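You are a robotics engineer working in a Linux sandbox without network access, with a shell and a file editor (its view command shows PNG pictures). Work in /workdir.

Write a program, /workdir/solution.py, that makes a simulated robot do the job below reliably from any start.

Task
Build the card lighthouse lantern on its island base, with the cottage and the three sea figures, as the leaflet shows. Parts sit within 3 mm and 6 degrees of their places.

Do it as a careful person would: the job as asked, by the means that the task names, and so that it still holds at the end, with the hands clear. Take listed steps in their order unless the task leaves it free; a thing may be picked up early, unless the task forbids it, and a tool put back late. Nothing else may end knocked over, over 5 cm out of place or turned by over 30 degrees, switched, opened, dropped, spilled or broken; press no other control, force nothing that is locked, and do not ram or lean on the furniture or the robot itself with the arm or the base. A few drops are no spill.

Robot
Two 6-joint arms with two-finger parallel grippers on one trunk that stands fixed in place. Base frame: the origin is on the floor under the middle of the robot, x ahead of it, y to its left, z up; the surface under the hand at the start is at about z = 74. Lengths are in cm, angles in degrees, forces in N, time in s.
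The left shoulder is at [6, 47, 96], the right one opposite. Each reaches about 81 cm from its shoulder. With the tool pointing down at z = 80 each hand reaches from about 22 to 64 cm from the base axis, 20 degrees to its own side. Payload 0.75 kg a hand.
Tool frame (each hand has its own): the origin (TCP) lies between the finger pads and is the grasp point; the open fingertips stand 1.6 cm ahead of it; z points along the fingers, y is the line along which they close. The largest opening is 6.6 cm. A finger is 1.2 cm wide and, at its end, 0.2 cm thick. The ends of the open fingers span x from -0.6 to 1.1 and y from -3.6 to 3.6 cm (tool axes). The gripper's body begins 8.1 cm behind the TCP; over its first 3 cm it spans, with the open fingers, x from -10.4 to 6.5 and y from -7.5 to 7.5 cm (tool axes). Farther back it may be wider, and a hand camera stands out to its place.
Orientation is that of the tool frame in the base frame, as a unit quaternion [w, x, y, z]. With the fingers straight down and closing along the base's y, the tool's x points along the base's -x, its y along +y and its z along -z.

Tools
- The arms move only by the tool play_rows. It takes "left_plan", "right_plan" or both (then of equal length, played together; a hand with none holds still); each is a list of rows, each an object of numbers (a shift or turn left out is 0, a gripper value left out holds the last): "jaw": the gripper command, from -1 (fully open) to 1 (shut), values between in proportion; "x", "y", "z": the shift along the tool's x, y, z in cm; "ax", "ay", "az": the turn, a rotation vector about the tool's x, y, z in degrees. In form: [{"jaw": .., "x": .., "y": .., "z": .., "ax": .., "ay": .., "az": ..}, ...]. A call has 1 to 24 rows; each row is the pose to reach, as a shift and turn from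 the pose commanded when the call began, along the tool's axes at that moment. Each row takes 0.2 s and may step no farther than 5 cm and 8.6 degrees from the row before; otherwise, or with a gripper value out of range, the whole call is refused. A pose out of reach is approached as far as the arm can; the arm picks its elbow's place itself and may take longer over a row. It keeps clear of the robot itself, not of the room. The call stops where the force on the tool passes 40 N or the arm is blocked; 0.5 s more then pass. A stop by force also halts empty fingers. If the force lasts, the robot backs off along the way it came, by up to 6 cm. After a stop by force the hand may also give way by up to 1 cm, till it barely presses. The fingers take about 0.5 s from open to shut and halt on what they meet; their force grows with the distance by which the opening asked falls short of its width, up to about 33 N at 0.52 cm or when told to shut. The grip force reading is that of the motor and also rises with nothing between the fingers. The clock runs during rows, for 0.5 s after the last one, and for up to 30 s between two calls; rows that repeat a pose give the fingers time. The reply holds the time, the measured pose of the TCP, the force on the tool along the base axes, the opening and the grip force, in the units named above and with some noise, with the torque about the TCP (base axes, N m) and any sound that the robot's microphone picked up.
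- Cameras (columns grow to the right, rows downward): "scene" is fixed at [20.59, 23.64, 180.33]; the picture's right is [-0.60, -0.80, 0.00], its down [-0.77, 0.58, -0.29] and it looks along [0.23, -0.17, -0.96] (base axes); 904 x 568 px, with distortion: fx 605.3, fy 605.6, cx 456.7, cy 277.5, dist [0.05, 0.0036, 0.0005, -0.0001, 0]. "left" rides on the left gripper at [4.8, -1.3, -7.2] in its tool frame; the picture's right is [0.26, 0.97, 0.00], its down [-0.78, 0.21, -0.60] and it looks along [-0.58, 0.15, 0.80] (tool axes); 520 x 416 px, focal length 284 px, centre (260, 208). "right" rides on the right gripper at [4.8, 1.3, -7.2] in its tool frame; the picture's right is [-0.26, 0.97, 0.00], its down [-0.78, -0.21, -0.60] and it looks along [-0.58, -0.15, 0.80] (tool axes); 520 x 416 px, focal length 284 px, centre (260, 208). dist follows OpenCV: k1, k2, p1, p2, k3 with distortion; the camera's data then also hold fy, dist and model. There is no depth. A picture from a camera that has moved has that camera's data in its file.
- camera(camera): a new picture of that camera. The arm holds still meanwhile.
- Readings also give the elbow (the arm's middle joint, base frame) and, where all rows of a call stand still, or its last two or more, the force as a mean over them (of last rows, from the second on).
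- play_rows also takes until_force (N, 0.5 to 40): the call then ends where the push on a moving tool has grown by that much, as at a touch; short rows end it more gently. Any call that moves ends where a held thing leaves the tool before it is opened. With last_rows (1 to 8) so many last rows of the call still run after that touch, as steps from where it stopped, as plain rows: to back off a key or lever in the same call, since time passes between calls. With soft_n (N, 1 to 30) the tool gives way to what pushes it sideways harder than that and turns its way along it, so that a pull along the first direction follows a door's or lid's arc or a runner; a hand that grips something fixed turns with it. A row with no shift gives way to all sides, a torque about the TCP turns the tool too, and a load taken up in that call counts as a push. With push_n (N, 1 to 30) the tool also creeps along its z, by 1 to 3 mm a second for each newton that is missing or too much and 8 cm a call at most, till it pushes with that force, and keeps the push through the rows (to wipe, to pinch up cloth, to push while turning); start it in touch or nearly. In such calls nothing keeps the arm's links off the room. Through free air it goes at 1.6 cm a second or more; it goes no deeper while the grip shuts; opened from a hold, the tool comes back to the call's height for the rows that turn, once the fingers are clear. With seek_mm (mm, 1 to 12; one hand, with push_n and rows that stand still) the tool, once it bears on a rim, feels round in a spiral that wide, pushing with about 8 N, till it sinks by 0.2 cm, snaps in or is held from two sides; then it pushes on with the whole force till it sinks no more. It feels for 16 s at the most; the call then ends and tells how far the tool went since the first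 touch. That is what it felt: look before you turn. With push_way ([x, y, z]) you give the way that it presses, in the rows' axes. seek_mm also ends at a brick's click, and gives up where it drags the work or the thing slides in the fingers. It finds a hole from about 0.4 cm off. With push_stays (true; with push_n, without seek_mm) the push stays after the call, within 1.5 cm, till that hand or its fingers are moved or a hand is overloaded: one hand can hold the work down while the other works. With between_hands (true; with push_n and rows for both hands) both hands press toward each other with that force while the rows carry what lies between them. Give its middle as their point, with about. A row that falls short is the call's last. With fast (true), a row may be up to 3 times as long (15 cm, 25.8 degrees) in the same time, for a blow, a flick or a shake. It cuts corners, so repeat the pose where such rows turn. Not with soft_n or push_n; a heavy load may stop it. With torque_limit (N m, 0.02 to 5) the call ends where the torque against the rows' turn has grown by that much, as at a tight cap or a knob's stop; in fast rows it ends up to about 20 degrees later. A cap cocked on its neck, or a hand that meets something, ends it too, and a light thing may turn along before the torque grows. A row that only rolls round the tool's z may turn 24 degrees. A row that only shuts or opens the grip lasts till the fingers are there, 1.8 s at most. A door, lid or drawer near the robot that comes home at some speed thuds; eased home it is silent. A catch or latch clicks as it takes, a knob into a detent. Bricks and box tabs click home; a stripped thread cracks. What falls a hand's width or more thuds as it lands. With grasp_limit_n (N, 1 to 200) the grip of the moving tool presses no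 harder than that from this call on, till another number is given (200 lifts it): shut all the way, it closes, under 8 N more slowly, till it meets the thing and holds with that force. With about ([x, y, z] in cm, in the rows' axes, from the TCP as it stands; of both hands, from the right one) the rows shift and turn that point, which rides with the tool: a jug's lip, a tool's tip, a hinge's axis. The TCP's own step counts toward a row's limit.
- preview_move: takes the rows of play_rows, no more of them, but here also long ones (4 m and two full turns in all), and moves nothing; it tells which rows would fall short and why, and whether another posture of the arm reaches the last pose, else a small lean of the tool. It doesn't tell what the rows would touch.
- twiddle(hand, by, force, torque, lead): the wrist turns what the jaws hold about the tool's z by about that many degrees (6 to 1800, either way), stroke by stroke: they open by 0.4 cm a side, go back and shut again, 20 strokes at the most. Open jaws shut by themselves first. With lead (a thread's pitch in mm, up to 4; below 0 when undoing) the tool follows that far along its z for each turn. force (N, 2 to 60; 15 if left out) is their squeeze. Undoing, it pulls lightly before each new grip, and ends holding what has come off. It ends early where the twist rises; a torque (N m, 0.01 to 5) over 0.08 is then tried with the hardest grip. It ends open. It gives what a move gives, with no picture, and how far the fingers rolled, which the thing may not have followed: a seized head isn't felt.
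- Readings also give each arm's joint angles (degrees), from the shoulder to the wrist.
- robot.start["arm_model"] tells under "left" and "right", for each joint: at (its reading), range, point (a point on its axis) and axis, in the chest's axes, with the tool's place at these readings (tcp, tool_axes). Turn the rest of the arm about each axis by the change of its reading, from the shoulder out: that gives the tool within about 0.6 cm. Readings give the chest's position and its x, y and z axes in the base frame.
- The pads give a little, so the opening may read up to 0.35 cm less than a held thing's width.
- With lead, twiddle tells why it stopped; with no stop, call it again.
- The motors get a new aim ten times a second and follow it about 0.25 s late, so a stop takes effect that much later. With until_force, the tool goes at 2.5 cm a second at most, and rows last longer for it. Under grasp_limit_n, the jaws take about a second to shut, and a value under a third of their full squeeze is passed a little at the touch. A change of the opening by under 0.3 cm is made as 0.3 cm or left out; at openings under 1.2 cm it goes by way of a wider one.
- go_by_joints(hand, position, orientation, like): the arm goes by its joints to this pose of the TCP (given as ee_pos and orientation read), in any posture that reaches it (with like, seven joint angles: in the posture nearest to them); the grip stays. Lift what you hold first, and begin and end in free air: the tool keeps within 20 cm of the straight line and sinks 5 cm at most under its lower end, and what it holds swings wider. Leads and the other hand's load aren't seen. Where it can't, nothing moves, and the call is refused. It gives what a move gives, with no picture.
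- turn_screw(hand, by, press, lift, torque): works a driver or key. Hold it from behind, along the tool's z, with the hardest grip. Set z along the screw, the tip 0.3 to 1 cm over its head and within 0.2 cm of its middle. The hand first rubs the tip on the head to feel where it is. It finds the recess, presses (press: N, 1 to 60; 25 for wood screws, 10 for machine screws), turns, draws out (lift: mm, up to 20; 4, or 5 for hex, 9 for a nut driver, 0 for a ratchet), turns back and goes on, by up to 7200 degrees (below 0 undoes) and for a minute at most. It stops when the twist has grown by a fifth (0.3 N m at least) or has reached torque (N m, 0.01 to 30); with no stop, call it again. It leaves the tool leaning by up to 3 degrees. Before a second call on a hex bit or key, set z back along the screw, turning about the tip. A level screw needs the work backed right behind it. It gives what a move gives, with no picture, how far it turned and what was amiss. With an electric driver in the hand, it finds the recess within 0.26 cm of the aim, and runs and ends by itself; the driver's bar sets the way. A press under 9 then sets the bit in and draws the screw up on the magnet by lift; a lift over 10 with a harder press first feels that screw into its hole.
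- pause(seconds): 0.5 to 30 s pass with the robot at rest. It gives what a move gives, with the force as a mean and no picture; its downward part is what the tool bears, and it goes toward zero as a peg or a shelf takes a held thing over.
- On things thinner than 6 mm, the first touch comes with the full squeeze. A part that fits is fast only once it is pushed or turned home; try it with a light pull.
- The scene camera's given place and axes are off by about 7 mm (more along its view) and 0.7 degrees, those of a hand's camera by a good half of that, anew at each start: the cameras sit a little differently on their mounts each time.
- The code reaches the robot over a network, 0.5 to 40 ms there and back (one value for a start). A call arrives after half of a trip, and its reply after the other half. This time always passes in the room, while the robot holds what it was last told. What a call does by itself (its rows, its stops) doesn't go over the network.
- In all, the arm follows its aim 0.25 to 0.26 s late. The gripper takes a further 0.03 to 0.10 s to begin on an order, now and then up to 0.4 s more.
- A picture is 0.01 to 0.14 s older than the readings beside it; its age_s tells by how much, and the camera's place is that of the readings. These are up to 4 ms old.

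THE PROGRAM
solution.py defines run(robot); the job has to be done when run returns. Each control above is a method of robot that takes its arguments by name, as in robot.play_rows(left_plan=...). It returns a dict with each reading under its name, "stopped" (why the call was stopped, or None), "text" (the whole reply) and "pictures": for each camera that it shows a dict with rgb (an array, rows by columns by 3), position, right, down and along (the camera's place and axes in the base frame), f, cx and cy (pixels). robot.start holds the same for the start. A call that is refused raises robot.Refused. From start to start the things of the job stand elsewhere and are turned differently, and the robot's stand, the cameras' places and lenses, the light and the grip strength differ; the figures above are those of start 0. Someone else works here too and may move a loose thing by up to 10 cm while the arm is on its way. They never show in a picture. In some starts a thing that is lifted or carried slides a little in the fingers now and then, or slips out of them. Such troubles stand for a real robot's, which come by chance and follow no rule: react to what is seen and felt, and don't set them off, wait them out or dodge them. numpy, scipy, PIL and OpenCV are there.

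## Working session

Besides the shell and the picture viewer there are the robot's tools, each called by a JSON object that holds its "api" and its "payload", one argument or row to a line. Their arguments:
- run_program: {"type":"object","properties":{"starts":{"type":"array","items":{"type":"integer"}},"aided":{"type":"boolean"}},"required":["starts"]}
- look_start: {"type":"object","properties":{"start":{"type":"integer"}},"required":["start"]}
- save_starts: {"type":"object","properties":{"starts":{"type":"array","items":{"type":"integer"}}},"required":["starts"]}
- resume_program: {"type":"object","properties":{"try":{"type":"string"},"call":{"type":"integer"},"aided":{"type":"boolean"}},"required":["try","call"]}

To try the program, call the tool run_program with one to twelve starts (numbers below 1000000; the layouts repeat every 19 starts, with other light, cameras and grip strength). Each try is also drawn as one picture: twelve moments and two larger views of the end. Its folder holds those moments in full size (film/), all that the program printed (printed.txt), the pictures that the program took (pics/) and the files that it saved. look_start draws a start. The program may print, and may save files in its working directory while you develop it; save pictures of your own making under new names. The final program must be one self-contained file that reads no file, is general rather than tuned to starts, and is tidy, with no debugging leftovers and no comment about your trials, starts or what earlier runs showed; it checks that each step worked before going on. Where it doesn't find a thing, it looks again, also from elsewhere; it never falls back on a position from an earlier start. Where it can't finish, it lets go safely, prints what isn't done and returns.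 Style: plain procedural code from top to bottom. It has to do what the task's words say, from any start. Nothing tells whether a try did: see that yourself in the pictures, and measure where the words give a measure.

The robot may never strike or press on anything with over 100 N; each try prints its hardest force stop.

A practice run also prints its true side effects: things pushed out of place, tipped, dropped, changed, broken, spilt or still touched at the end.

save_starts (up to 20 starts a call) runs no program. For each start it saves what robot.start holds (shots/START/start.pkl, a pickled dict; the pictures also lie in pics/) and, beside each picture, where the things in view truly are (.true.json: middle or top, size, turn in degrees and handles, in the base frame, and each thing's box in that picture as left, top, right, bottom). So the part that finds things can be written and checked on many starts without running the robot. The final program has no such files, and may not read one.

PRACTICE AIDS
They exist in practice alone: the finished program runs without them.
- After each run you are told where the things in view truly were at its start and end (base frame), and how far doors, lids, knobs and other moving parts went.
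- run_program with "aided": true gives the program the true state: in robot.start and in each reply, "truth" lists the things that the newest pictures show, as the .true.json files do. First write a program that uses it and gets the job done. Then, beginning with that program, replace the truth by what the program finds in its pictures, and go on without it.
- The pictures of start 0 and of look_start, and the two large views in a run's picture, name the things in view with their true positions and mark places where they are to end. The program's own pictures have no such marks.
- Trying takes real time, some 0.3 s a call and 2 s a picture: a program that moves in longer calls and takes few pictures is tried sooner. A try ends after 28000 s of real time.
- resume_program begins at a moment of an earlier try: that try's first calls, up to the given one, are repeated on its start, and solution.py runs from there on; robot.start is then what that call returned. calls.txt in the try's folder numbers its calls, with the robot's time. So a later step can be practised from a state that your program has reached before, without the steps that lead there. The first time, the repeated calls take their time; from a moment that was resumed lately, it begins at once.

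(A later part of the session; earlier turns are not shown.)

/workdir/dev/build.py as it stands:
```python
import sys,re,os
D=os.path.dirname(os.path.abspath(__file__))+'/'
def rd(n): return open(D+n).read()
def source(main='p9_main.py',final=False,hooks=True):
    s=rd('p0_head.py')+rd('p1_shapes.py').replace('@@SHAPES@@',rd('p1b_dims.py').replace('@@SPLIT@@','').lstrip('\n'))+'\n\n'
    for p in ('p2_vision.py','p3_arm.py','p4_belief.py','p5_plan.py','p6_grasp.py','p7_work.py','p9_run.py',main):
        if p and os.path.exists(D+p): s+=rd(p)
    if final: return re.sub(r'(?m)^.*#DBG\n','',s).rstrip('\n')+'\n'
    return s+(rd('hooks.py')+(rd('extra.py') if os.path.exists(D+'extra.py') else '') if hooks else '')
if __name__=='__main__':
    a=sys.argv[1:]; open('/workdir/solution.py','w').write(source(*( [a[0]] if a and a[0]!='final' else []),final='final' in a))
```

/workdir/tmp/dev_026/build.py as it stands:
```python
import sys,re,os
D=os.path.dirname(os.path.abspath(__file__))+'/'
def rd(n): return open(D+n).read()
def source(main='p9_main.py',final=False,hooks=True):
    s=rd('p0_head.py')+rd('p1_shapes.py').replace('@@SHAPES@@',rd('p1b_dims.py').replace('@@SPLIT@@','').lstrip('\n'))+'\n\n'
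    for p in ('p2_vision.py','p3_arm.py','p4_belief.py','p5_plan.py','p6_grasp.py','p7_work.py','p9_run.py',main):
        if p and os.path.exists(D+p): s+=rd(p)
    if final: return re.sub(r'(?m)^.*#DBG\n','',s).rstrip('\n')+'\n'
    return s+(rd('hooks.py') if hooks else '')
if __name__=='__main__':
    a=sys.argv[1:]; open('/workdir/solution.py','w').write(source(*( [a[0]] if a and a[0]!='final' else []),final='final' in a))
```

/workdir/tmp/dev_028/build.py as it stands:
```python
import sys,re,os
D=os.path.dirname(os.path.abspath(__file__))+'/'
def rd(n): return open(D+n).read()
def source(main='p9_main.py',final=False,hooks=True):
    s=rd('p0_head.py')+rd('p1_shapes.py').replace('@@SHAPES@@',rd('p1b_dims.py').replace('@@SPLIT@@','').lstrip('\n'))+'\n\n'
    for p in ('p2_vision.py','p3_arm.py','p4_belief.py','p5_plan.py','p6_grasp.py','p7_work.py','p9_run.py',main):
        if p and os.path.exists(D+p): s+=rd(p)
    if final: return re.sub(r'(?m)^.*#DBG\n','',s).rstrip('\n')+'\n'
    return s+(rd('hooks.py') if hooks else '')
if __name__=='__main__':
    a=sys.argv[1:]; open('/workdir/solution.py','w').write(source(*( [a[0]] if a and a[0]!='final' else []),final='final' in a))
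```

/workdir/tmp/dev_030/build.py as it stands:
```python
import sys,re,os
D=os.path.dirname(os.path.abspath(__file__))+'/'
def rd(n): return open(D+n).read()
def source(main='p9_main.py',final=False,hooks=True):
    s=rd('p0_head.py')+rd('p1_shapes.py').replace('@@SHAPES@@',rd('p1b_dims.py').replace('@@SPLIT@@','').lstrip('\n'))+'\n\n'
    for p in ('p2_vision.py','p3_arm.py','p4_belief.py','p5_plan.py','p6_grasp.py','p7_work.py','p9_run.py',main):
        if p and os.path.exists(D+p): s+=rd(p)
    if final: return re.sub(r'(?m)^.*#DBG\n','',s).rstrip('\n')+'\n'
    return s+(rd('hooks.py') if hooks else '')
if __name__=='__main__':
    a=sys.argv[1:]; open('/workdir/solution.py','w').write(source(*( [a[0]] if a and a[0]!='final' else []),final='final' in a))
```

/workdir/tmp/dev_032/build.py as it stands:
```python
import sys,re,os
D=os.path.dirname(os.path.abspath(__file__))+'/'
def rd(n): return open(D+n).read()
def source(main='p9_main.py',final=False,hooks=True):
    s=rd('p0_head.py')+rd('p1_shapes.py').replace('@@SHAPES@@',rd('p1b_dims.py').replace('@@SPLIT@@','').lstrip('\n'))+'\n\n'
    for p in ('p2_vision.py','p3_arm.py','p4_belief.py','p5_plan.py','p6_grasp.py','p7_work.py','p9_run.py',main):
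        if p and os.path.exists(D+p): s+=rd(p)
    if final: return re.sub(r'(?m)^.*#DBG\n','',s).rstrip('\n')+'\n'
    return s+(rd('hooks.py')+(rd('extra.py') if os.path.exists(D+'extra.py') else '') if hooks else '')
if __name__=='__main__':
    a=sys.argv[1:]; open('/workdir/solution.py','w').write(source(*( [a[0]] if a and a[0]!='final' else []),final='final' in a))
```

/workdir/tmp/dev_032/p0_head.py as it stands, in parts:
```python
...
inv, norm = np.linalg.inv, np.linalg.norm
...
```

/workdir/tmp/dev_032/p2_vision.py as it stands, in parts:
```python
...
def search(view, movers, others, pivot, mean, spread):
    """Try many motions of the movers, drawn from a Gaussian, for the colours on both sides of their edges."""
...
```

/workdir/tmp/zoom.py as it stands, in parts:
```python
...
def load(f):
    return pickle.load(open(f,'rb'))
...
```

{"api": "run_program", "payload": {
  "starts": [152,159,167,169,170,172,173,174],
  "aided": true
}}

```text
start 152: the program ran to its end; ended at 1168 s after 943 calls; force stops 0; side effects: none; picture: runs/034_start152/film.png
truly, at the start (base frame, cm): widest tower drum middle [59.7, 20.5, 76.5], turned 91.0 degrees; wide tower drum middle [41.6, 32.8, 76.5], turned -122.0 degrees; medium tower drum middle [66.2, 30.6, 76.1], turned 91.0 degrees; narrow tower drum middle [33.2, 15.8, 76.5], turned 128.0 degrees; narrowest tower drum middle [63.6, 42.6, 75.6], turned 69.0 degrees; tower gallery middle [30.5, 30.7, 75.5], turned 175.0 degrees; battery tea light middle [59.0, 35.7, 76.4], turned -156.0 degrees; lantern glazing middle [35.8, 42.7, 76.0], turned -170.0 degrees; lantern dome middle [46.8, 21.0, 76.8], turned -16.0 degrees; cottage gable middle [60.5, -16.0, 78.5], turned -90.0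 degrees; cottage gable middle [60.5, -25.5, 78.5], turned -90.0 degrees; cottage wall middle [53.0, -15.4, 76.9], turned -90.0 degrees; cottage wall middle [53.0, -25.4, 76.9], turned -90.0 degrees; cottage roof middle [39.2, -4.4, 77.4], turned 32.0 degrees; whale figure middle [45.0, -16.2, 77.2], turned -90.0 degrees; seahorse figure middle [45.0, -25.5, 78.1], turned -90.0 degrees
truly, at the end (base frame, cm): widest tower drum middle [54.7, 9.2, 78.1], turned 72.0 degrees; wide tower drum middle [54.8, 9.2, 80.7], turned -15.0 degrees; medium tower drum middle [54.8, 9.2, 83.3], turned 79.0 degrees; narrow tower drum middle [54.8, 9.2, 85.9], turned -95.0 degrees; narrowest tower drum middle [54.8, 9.1, 88.5], turned 71.0 degrees; tower gallery middle [54.8, 9.1, 90.5], turned 72.0 degrees; battery tea light middle [54.7, 9.1, 92.0], turned -113.0 degrees; lantern glazing middle [54.8, 9.2, 92.5], turned -48.0 degrees; lantern dome middle [54.7, 9.1, 95.8], turned 89.0 degrees; cottage gable middle [55.0, -5.0, 79.1], turned -180.0 degrees; cottage gable middle [55.0, 0.6, 79.1], turned 180.0 degrees; cottage wall middle [53.0, -2.2, 78.5], turned -90.0 degrees; cottage wall middle [56.9, -2.2, 78.5], turned -90.0 degrees; cottage roof middle [55.0, -2.2, 82.6], turned -90.0 degrees; whale figure middle [48.0, 10.4, 77.8], turned -90.0 degrees; seahorse figure middle [48.0, 3.0, 78.7], turned -90.0 degrees
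Setback: the right hand was stopped: the held thing left the tool
Setback: the roof is not where it was put
Setback: the left hand was stopped: the held thing left the tool
Setback: the left hand was stopped: the held thing left the tool
Setback: the right hand was stopped: the held thing left the tool
Lighthouse, cottage and figures are in place.

start 159: the program ran to its end; ended at 543 s after 377 calls; force stops 0; side effects: none; picture: runs/034_start159/film.png
truly, at the start (base frame, cm): widest tower drum middle [56.8, 21.8, 76.5], turned 64.0 degrees; wide tower drum middle [44.5, 27.0, 76.5], turned -90.0 degrees; medium tower drum middle [73.2, 26.1, 75.6], turned 7.0 degrees; narrow tower drum middle [42.0, 17.2, 76.5], turned -62.0 degrees; narrowest tower drum middle [38.6, 36.6, 75.6], turned -7.0 degrees; tower gallery middle [34.4, 25.9, 75.9], turned 74.0 degrees; battery tea light middle [48.0, 34.4, 75.5], turned 76.0 degrees; lantern glazing middle [55.6, 41.5, 76.0], turned -143.0 degrees; lantern dome middle [30.9, 10.9, 76.4], turned 72.0 degrees; cottage gable middle [60.5, -21.0, 78.5], turned -90.0 degrees; cottage gable middle [60.5, -30.5, 78.5], turned -90.0 degrees; cottage wall middle [53.0, -20.4, 76.9], turned -90.0 degrees; cottage wall middle [53.0, -30.4, 76.9], turned -90.0 degrees; cottage roof middle [36.4, -2.9, 77.4], turned 61.0 degrees; whale figure middle [45.0, -21.2, 77.2], turned -90.0 degrees; seahorse figure middle [45.0, -30.5, 78.1], turned -90.0 degrees
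truly, at the end (base frame, cm): widest tower drum middle [54.8, 4.2, 78.1], turned -15.0 degrees; wide tower drum middle [54.8, 4.2, 80.7], turned 116.0 degrees; medium tower drum middle [79.2, 26.6, 75.6], turned 7.0 degrees; narrow tower drum middle [42.0, 17.2, 76.5], turned -62.0 degrees; narrowest tower drum middle [38.6, 36.6, 75.6], turned -7.0 degrees; tower gallery middle [34.4, 25.9, 75.9], turned 74.0 degrees; battery tea light middle [48.0, 34.4, 75.5], turned 76.0 degrees; lantern glazing middle [55.6, 41.5, 76.0], turned -143.0 degrees; lantern dome middle [30.9, 10.9, 76.4], turned 72.0 degrees; cottage gable middle [54.9, -10.0, 79.1], turned 180.0 degrees; cottage gable middle [54.9, -4.5, 79.1], turned -180.0 degrees; cottage wall middle [52.9, -7.2, 78.5], turned -90.0 degrees; cottage wall middle [56.9, -7.2, 78.5], turned 90.0 degrees; cottage roof middle [54.9, -7.1, 82.6], turned 90.0 degrees; whale figure middle [45.0, -21.2, 77.2], turned -90.0 degrees; seahorse figure middle [45.0, -30.5, 78.1], turned -90.0 degrees
Setback: the right hand was stopped: the held thing left the tool
Setback: the drum3 is not where it was
Setback: the drum3 cannot be reached
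Setback: the drum3 cannot be reached
Setback: the drum3 cannot be reached
Setback: the drum3 cannot be reached
Setback: the drum3 cannot be reached
Setback: the drum3 cannot be reached
Setback: the drum3 cannot be reached
Setback: the drum3 cannot be reached
Setback: the drum3 cannot be reached
Setback: the drum3 cannot be reached
Not done: drum3, drum4, drum5, gallery, light, glazing, dome, whale, seahorse, boat

start 167: the program ran to its end; ended at 1486 s after 615 calls; force stops 0; side effects: none; picture: runs/034_start167/film.png
truly, at the start (base frame, cm): widest tower drum middle [59.8, 18.0, 76.5], turned -90.0 degrees; wide tower drum middle [57.4, 38.5, 75.6], turned -95.0 degrees; medium tower drum middle [52.1, 28.7, 76.5], turned 24.0 degrees; narrow tower drum middle [33.0, 17.0, 76.5], turned 57.0 degrees; narrowest tower drum middle [52.0, 17.5, 76.5], turned -90.0 degrees; tower gallery middle [39.2, 25.3, 75.9], turned -69.0 degrees; battery tea light middle [29.9, -15.1, 75.5], turned 91.0 degrees; lantern glazing middle [49.4, 38.5, 76.0], turned 127.0 degrees; lantern dome middle [44.2, 17.5, 76.8], turned -90.0 degrees; cottage gable middle [60.5, -21.0, 78.5], turned -90.0 degrees; cottage gable middle [60.5, -30.5, 78.5], turned -90.0 degrees; cottage wall middle [53.0, -20.4, 76.9], turned -90.0 degrees; cottage wall middle [53.0, -30.4, 76.9], turned -90.0 degrees; cottage roof middle [35.9, 0.4, 77.4], turned -126.0 degrees; whale figure middle [45.0, -21.2, 77.2], turned -90.0 degrees; seahorse figure middle [45.0, -30.5, 78.1], turned -90.0 degrees
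truly, at the end (base frame, cm): widest tower drum middle [54.8, 4.2, 78.1], turned -135.0 degrees; wide tower drum middle [64.6, 4.6, 77.1], turned 64.0 degrees; medium tower drum middle [52.1, 28.7, 76.5], turned 24.0 degrees; narrow tower drum middle [33.0, 17.0, 76.5], turned 57.0 degrees; narrowest tower drum middle [52.0, 17.5, 76.5], turned -90.0 degrees; tower gallery middle [39.2, 25.3, 75.9], turned -69.0 degrees; battery tea light middle [29.9, -15.1, 75.5], turned 91.0 degrees; lantern glazing middle [49.4, 38.5, 76.0], turned 127.0 degrees; lantern dome middle [44.2, 17.5, 76.8], turned -90.0 degrees; cottage gable middle [55.0, -9.9, 79.1], turned 180.0 degrees; cottage gable middle [55.0, -4.4, 79.1], turned 180.0 degrees; cottage wall middle [53.0, -7.1, 78.5], turned -90.0 degrees; cottage wall middle [57.0, -7.1, 78.5], turned 90.0 degrees; cottage roof middle [55.0, -7.2, 82.6], turned 90.0 degrees; whale figure middle [45.0, -21.2, 77.2], turned -90.0 degrees; seahorse figure middle [45.0, -30.5, 78.1], turned -90.0 degrees
Setback: the left hand was stopped: the held thing left the tool
Setback: the drum2 is not where it was put
Setback: the drum2 is not found
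Setback: the drum2 is not found
Setback: the drum2 is not where it was
Setback: the drum2 is not found
Not done: drum2, drum3, drum4, drum5, gallery, light, glazing, dome, whale, seahorse, boat

start 169: the program ran to its end; ended at 1669 s after 459 calls; force stops 0; side effects: none; picture: runs/034_start169/film.png
truly, at the start (base frame, cm): widest tower drum middle [59.8, 18.0, 76.5], turned -90.0 degrees; wide tower drum middle [32.2, 10.4, 76.5], turned 85.0 degrees; medium tower drum middle [44.4, 18.5, 76.5], turned -69.0 degrees; narrow tower drum middle [36.5, 17.5, 76.5], turned -90.0 degrees; narrowest tower drum middle [61.4, 29.8, 76.5], turned 46.0 degrees; tower gallery middle [36.0, 31.4, 75.8], turned 70.0 degrees; battery tea light middle [33.7, -15.0, 76.4], turned 53.0 degrees; lantern glazing middle [40.5, 39.1, 76.0], turned 86.0 degrees; lantern dome middle [51.3, 33.1, 76.0], turned -87.0 degrees; cottage gable middle [60.5, -21.0, 78.5], turned -90.0 degrees; cottage gable middle [60.5, -30.5, 78.5], turned -90.0 degrees; cottage wall middle [53.0, -20.4, 76.9], turned -90.0 degrees; cottage wall middle [53.0, -30.4, 76.9], turned -90.0 degrees; cottage roof middle [32.8, -2.9, 76.9], turned -90.0 degrees; whale figure middle [45.0, -21.2, 77.2], turned -90.0 degrees; seahorse figure middle [45.0, -30.5, 78.1], turned -90.0 degrees
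truly, at the end (base frame, cm): widest tower drum middle [59.8, 18.0, 76.5], turned -90.0 degrees; wide tower drum middle [32.2, 10.4, 76.5], turned 85.0 degrees; medium tower drum middle [44.4, 18.5, 76.5], turned -69.0 degrees; narrow tower drum middle [36.5, 17.5, 76.5], turned -90.0 degrees; narrowest tower drum middle [61.4, 29.8, 76.5], turned 46.0 degrees; tower gallery middle [36.0, 31.4, 75.8], turned 70.0 degrees; battery tea light middle [33.7, -15.0, 76.4], turned 53.0 degrees; lantern glazing middle [40.5, 39.1, 76.0], turned 86.0 degrees; lantern dome middle [51.3, 33.1, 76.0], turned -87.0 degrees; cottage gable middle [55.0, -9.8, 79.1], turned 179.0 degrees; cottage gable middle [54.9, -4.3, 79.1], turned 179.0 degrees; cottage wall middle [53.0, -7.1, 78.5], turned -90.0 degrees; cottage wall middle [56.9, -7.2, 78.5], turned -90.0 degrees; cottage roof middle [47.2, -5.5, 79.8], turned 50.0 degrees; whale figure middle [45.0, -21.2, 77.2], turned -90.0 degrees; seahorse figure middle [45.0, -30.5, 78.1], turned -90.0 degrees
Setback: the right hand was stopped: the held thing left the tool
Setback: the roof is not found
Setback: the roof is not found
Setback: the roof is not found
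Not done: roof, drum1, drum2, drum3, drum4, drum5, gallery, light, glazing, dome, whale, seahorse, boat

start 170: the program ran to its end; ended at 790 s after 556 calls; force stops 0; side effects: none; picture: runs/034_start170/film.png
truly, at the start (base frame, cm): widest tower drum middle [54.8, 18.0, 76.5], turned -90.0 degrees; wide tower drum middle [30.9, 37.9, 75.6], turned -42.0 degrees; medium tower drum middle [59.9, 34.5, 75.6], turned 27.0 degrees; narrow tower drum middle [28.1, 22.0, 76.5], turned 140.0 degrees; narrowest tower drum middle [40.2, 27.4, 76.5], turned -47.0 degrees; tower gallery middle [51.2, 39.9, 75.0], turned 163.0 degrees; battery tea light middle [54.0, 26.7, 76.4], turned 114.0 degrees; lantern glazing middle [47.3, 27.0, 76.9], turned -90.0 degrees; lantern dome middle [31.0, -0.1, 76.8], turned 128.0 degrees; cottage gable middle [55.5, -21.0, 78.5], turned -90.0 degrees; cottage gable middle [55.5, -30.5, 78.5], turned -90.0 degrees; cottage wall middle [48.0, -20.4, 76.9], turned -90.0 degrees; cottage wall middle [48.0, -30.4, 76.9], turned -90.0 degrees; cottage roof middle [33.4, -12.4, 77.4], turned -55.0 degrees; whale figure middle [40.0, -21.2, 77.2], turned -90.0 degrees; seahorse figure middle [40.0, -30.5, 78.1], turned -90.0 degrees
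truly, at the end (base frame, cm): widest tower drum middle [49.8, 4.2, 78.1], turned -121.0 degrees; wide tower drum middle [49.9, 4.2, 80.7], turned 179.0 degrees; medium tower drum middle [49.8, 4.2, 83.3], turned -31.0 degrees; narrow tower drum middle [49.8, 4.2, 85.9], turned 22.0 degrees; narrowest tower drum middle [49.8, 4.2, 88.5], turned 178.0 degrees; tower gallery middle [54.3, 11.8, 76.7], turned -87.0 degrees; battery tea light middle [54.0, 26.7, 76.4], turned 114.0 degrees; lantern glazing middle [47.3, 27.0, 76.9], turned -90.0 degrees; lantern dome middle [31.0, -0.1, 76.8], turned 128.0 degrees; cottage gable middle [50.0, -9.9, 79.1], turned -180.0 degrees; cottage gable middle [50.0, -4.4, 79.1], turned 180.0 degrees; cottage wall middle [48.0, -7.1, 78.5], turned 90.0 degrees; cottage roof middle [50.0, -7.2, 82.6], turned 90.0 degrees; whale figure middle [40.0, -21.2, 77.2], turned -90.0 degrees; seahorse figure middle [40.0, -30.5, 78.1], turned -90.0 degrees; boat figure middle [32.0, -22.1, 78.1], turned -90.0 degrees
Setback: the left hand was stopped: the held thing left the tool
Setback: the drum2 is not where it was put
Setback: the left hand was stopped: the held thing left the tool
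Setback: the gallery is not where it was put
Setback: the gallery cannot be reached
Setback: the gallery cannot be reached
Setback: the gallery cannot be reached
Setback: the gallery cannot be reached
Setback: the gallery cannot be reached
Setback: the gallery cannot be reached
Setback: the gallery cannot be reached
Setback: the gallery cannot be reached
Setback: the gallery cannot be reached
Setback: the gallery cannot be reached
Not done: gallery, light, glazing, dome, whale, seahorse, boat

start 172: the program ran to its end; ended at 700 s after 504 calls; force stops 0; side effects: none; picture: runs/034_start172/film.png
truly, at the start (base frame, cm): widest tower drum middle [64.9, 26.9, 76.3], turned -93.0 degrees; wide tower drum middle [35.5, 36.1, 75.6], turned -45.0 degrees; medium tower drum middle [63.5, 40.3, 75.6], turned -3.0 degrees; narrow tower drum middle [45.5, 17.3, 76.5], turned 94.0 degrees; narrowest tower drum middle [52.0, 17.5, 76.5], turned -90.0 degrees; tower gallery middle [39.2, 25.2, 75.9], turned 18.0 degrees; battery tea light middle [59.8, 16.3, 76.4], turned -135.0 degrees; lantern glazing middle [52.0, 36.6, 76.0], turned 145.0 degrees; lantern dome middle [30.2, 8.9, 76.0], turned -12.0 degrees; cottage gable middle [60.5, -21.0, 78.5], turned -90.0 degrees; cottage gable middle [60.5, -30.5, 78.5], turned -90.0 degrees; cottage wall middle [53.0, -20.4, 76.9], turned -90.0 degrees; cottage wall middle [53.0, -30.4, 76.9], turned -90.0 degrees; cottage roof middle [35.1, -8.7, 77.4], turned 98.0 degrees; whale figure middle [45.0, -21.2, 77.2], turned -90.0 degrees; seahorse figure middle [45.0, -30.5, 78.1], turned -90.0 degrees
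truly, at the end (base frame, cm): widest tower drum middle [54.7, 4.2, 78.1], turned -94.0 degrees; wide tower drum middle [54.7, 4.2, 80.7], turned 107.0 degrees; medium tower drum middle [54.7, 4.2, 83.3], turned 14.0 degrees; narrow tower drum middle [54.6, 4.2, 85.9], turned -33.0 degrees; narrowest tower drum middle [54.6, 4.2, 88.5], turned -17.0 degrees; tower gallery middle [54.7, 13.7, 75.9], turned -159.0 degrees; battery tea light middle [59.8, 16.3, 76.4], turned -135.0 degrees; lantern glazing middle [52.0, 36.6, 76.0], turned 145.0 degrees; lantern dome middle [30.2, 8.9, 76.0], turned -12.0 degrees; cottage gable middle [54.9, -9.9, 79.1], turned -180.0 degrees; cottage gable middle [54.9, -4.4, 79.1], turned -180.0 degrees; cottage wall middle [52.9, -7.2, 78.5], turned -90.0 degrees; cottage wall middle [56.9, -7.2, 78.5], turned -90.0 degrees; cottage roof middle [54.9, -7.1, 82.6], turned 90.0 degrees; whale figure middle [45.0, -21.2, 77.2], turned -90.0 degrees; seahorse figure middle [45.0, -30.5, 78.1], turned -90.0 degrees
Setback: the left hand was stopped: the held thing left the tool
Setback: the drum4 is not where it was
Setback: the left hand was stopped: the held thing left the tool
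Setback: the left hand was stopped: the held thing left the tool
Setback: the gallery is not where it was put
Setback: the gallery cannot be reached
Setback: the gallery cannot be reached
Setback: the gallery cannot be reached
Setback: the gallery cannot be reached
Setback: the gallery cannot be reached
Setback: the gallery cannot be reached
Setback: the gallery cannot be reached
Setback: the gallery cannot be reached
Setback: the gallery cannot be reached
Setback: the gallery cannot be reached
Not done: gallery, light, glazing, dome, whale, seahorse, boat

start 173: the program ran to its end; ended at 758 s after 575 calls; force stops 0; side effects: none; picture: runs/034_start173/film.png
truly, at the start (base frame, cm): widest tower drum middle [59.8, 18.0, 76.5], turned -90.0 degrees; wide tower drum middle [46.2, 26.6, 76.5], turned 7.0 degrees; medium tower drum middle [37.4, 12.0, 76.5], turned -110.0 degrees; narrow tower drum middle [51.0, 40.3, 75.6], turned -175.0 degrees; narrowest tower drum middle [74.6, 26.8, 75.6], turned -124.0 degrees; tower gallery middle [37.2, 29.5, 75.9], turned 81.0 degrees; battery tea light middle [54.0, 17.0, 76.4], turned -60.0 degrees; lantern glazing middle [61.4, 37.7, 76.0], turned -156.0 degrees; lantern dome middle [34.2, 19.7, 76.8], turned 3.0 degrees; cottage gable middle [60.5, -21.0, 78.5], turned -90.0 degrees; cottage gable middle [60.5, -30.5, 78.5], turned -90.0 degrees; cottage wall middle [53.0, -20.4, 76.9], turned -90.0 degrees; cottage wall middle [53.0, -30.4, 76.9], turned -90.0 degrees; cottage roof middle [32.5, -1.4, 77.4], turned 164.0 degrees; whale figure middle [45.0, -21.2, 77.2], turned -90.0 degrees; seahorse figure middle [45.0, -30.5, 78.1], turned -90.0 degrees
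truly, at the end (base frame, cm): widest tower drum middle [54.7, 4.3, 78.1], turned -136.0 degrees; wide tower drum middle [54.7, 4.3, 80.7], turned -149.0 degrees; medium tower drum middle [54.7, 4.3, 83.3], turned 142.0 degrees; narrow tower drum middle [54.8, 4.2, 85.9], turned -87.0 degrees; narrowest tower drum middle [54.8, 4.2, 88.5], turned -136.0 degrees; tower gallery middle [54.8, 4.2, 90.5], turned -130.0 degrees; battery tea light middle [49.9, 3.7, 77.7], turned 4.0 degrees; lantern glazing middle [61.4, 37.7, 76.0], turned -156.0 degrees; lantern dome middle [34.2, 19.7, 76.8], turned 3.0 degrees; cottage gable middle [55.0, -9.9, 79.1], turned -180.0 degrees; cottage gable middle [55.0, -4.4, 79.1], turned 180.0 degrees; cottage wall middle [53.0, -7.1, 78.5], turned -90.0 degrees; cottage wall middle [57.0, -7.1, 78.5], turned 90.0 degrees; cottage roof middle [55.0, -7.2, 82.6], turned -90.0 degrees; whale figure middle [45.0, -21.2, 77.2], turned -90.0 degrees; seahorse figure middle [45.0, -30.5, 78.1], turned -90.0 degrees
Setback: the left hand was stopped: the held thing left the tool
Setback: the left hand was stopped: the held thing left the tool
Setback: the light cannot be reached
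Setback: the light cannot be reached
Setback: the light cannot be reached
Setback: the light cannot be reached
Setback: the light cannot be reached
Setback: the light cannot be reached
Setback: the light cannot be reached
Setback: the light cannot be reached
Setback: the light cannot be reached
Setback: the light cannot be reached
Not done: light, glazing, dome, whale, seahorse, boat

start 174: the program ran to its end; ended at 1476 s after 1018 calls; force stops 0; side effects: none; picture: runs/034_start174/film.png
truly, at the start (base frame, cm): widest tower drum middle [59.5, 15.3, 76.5], turned -71.0 degrees; wide tower drum middle [38.8, 6.5, 76.5], turned -9.0 degrees; medium tower drum middle [57.8, 27.8, 76.5], turned 10.0 degrees; narrow tower drum middle [70.4, 35.2, 75.6], turned 1.0 degrees; narrowest tower drum middle [43.9, 18.9, 76.5], turned -151.0 degrees; tower gallery middle [35.1, 27.4, 75.9], turned 89.0 degrees; battery tea light middle [30.4, -12.3, 75.9], turned 14.0 degrees; lantern glazing middle [73.8, 25.6, 76.0], turned -162.0 degrees; lantern dome middle [44.7, 32.4, 76.3], turned 151.0 degrees; cottage gable middle [60.5, -21.0, 78.5], turned -90.0 degrees; cottage gable middle [60.5, -30.5, 78.5], turned -90.0 degrees; cottage wall middle [53.0, -20.4, 76.9], turned -90.0 degrees; cottage wall middle [53.0, -30.4, 76.9], turned -90.0 degrees; cottage roof middle [37.5, -4.0, 77.4], turned -90.0 degrees; whale figure middle [45.0, -21.2, 77.2], turned -90.0 degrees; seahorse figure middle [45.0, -30.5, 78.1], turned -90.0 degrees
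truly, at the end (base frame, cm): widest tower drum middle [54.8, 4.2, 78.1], turned -114.0 degrees; wide tower drum middle [54.7, 4.3, 80.7], turned -96.0 degrees; medium tower drum middle [54.7, 4.3, 83.3], turned -92.0 degrees; narrow tower drum middle [54.7, 4.3, 85.9], turned -27.0 degrees; narrowest tower drum middle [54.7, 4.3, 88.5], turned 74.0 degrees; tower gallery middle [54.7, 4.3, 90.5], turned -29.0 degrees; battery tea light middle [54.7, 4.2, 92.0], turned -121.0 degrees; lantern glazing middle [54.7, 4.3, 92.5], turned -158.0 degrees; lantern dome middle [54.7, 4.2, 95.8], turned 19.0 degrees; cottage gable middle [55.0, -9.9, 79.1], turned 180.0 degrees; cottage gable middle [55.0, -4.4, 79.1], turned 180.0 degrees; cottage wall middle [53.0, -7.1, 78.5], turned -90.0 degrees; cottage wall middle [57.0, -7.1, 78.5], turned -90.0 degrees; cottage roof middle [55.0, -7.2, 82.6], turned -90.0 degrees; whale figure middle [48.0, 5.6, 77.8], turned -90.0 degrees; seahorse figure middle [48.0, -1.9, 78.7], turned -90.0 degrees
Setback: the right hand was stopped: the held thing left the tool
Setback: the roof is not where it was put
Setback: the left hand was stopped: the held thing left the tool
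Setback: the left hand was stopped: the held thing left the tool
Setback: the right hand was stopped: the held thing left the tool
Setback: the boat is not where it was put
Setback: the boat is not found
Setback: the boat is not found
Setback: the boat is not found
Not done: boat
```

```bash
cd /workdir; cat > tmp/moves.py <<'E'
import re,glob
import numpy as np
n=0
for f in sorted(glob.glob('runs/02[6-9]*/log.txt')+glob.glob('runs/03[0234]*/log.txt')):
    L=open(f).read().split('\n'); n+=1; slipped=set()
    for i,l in enumerate(L):
        m=re.search(r' (?:SLIP|gripped) (\w+)',l)
        if m: slipped.add(m[1])
        m=re.search(r'FORGET (\w+) \[(.*?)\] \(\[(.*?)\]',l)
        if m and m[1] not in slipped:
            a=np.array(m[2].split(),float); b=np.array(m[3].split(','),float)
            if np.linalg.norm(a-b)>1.5: print(f[5:-8],m[1],a[:2].round(),b[:2].round(),'d %.1f'%np.linalg.norm((a-b)[:2]),'r %.1f -> %.1f'%(np.linalg.norm(a[:2]-(6,47)),np.linalg.norm(b[:2]-(6,47))))
print(n)
E
python tmp/moves.py; grep -h "^[0-9|]* FOUND" runs/029*/log.txt runs/028*/log.txt | python -c "
import sys,re,numpy as np
r=[]
for l in sys.stdin:
    m=re.search(r'FOUND (\w+) \[(.*?)\]',l)
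    if m and m[1][:4] in('drum','gall','ligh','glaz','dome','roof'):
        p=np.array(m[2].split(),float); r.append(min(np.linalg.norm(p[:2]-(6,47)),np.linalg.norm(p[:2]-(6,-47))))
print(len(r),np.histogram(r,[0,50,55,60,63,66,68,70,72,74,80])[0])
"; python - <<'E'
import pickle
d=pickle.load(open('/workdir/shots/0/start.pkl','rb'))
print(d['arm_model']['left']['range'])
E
```

```text
028_start33 drum4 [40.  6.] [37. 14.] d 8.2 r 52.9 -> 45.1
028_start34 drum1 [60. 18.] [58. 22.] d 4.4 r 61.0 -> 57.4
029_start40 drum2 [47. 27.] [44. 20.] d 6.6 r 45.3 -> 46.7
029_start44 roof [ 28. -17.] [ 30. -18.] d 2.4 r 67.4 -> 69.2
029_start52 drum1 [60. 16.] [60. 22.] d 6.0 r 62.2 -> 59.5
030_start62 glazing [73. 29.] [81. 27.] d 8.7 r 69.1 -> 77.7
030_start72 glazing [50. 39.] [59. 39.] d 9.3 r 44.5 -> 53.7
030_start75 dome [32.  0.] [37. -1.] d 5.4 r 53.1 -> 57.0
032_start161 drum3 [71. 29.] [77. 27.] d 5.9 r 67.8 -> 73.6
032_start179 drum2 [51. 24.] [56. 21.] d 5.5 r 50.8 -> 56.3
033_start156 drum5 [34.  0.] [35. -9.] d 9.5 r 54.2 -> 63.2
033_start163 drum3 [60. 32.] [65. 30.] d 5.4 r 55.7 -> 61.1
034_start159 drum3 [73. 25.] [79. 27.] d 6.2 r 70.7 -> 76.0
034_start170 gallery [33. -8.] [51. 40.] d 50.9 r 61.2 -> 45.8
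034_start172 drum4 [45. 17.] [40. 16.] d 5.7 r 49.2 -> 45.3
60
200 [112  34  25  12   5   3   4   3   2   0]
[[-175.0, 175.0], [-104.0, 70.0], [0.0, 0.0], [2.0, 178.0], [-175.0, 175.0], [-105.0, 126.0], [-175.0, 175.0]]
```

```bash
cd /workdir; ls dev tmp | head -120; rm -f dev/extra.py; python dev/build.py; wc solution.py; python tmp/undef.py
```

```text
dev:
build.py
calib.py
core.py
extra.py
full.py
hooks.py
kin0.py
lib0.py
m_all.py
m_ease.py
m_rep.py
m_slot.py
m_survey.py
p0_head.py
p1_shapes.py
p1b_dims.py
p2_vision.py
p3_arm.py
p4_belief.py
p5_plan.py
p6_grasp.py
p7_work.py
p9_main.py
p9_run.py

tmp:
a.png
b.png
b1.py
ba.py
cmp.py
coast.py
col.py
crop.py
d1.py
d10.py
d11.py
d12.py
d12.txt
d13.py
d14.py
d15.py
d16.py
d2.py
d3.py
d4.py
d5.py
d6.py
d7.py
d8.py
d9.py
dev_023
dev_026
dev_028
dev_030
dev_032
dr2.py
dr3.py
drift.py
e1.py
e10.py
e2.py
e3.py
e4.py
e40.py
e41.py
e42.py
e5.py
e6.py
e7.py
e8.py
e9.py
ed.py
el.py
el2.py
extra_cottage.py
extra_slips.py
f1.py
f2.py
fals.py
fl.py
fl2.py
g.py
g1.py
g2.py
g3.py
i1.py
i2.py
il.py
k1.py
k2.py
k3.py
k4.py
k5.py
l1.py
l2.py
lay.py
leaf.png
lg.sh
m1.png
m2.png
m2.py
m3.png
marg.py
mont.py
mounts.pk
moves.py
o0.txt
o1
o1.txt
o2
o2.txt
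ortho.py
p2_old.py
p4_before_island.py
pk.py
pl.py
plot.py
poses4.pk
  2199  13385 102847 solution.py
unused _os
```

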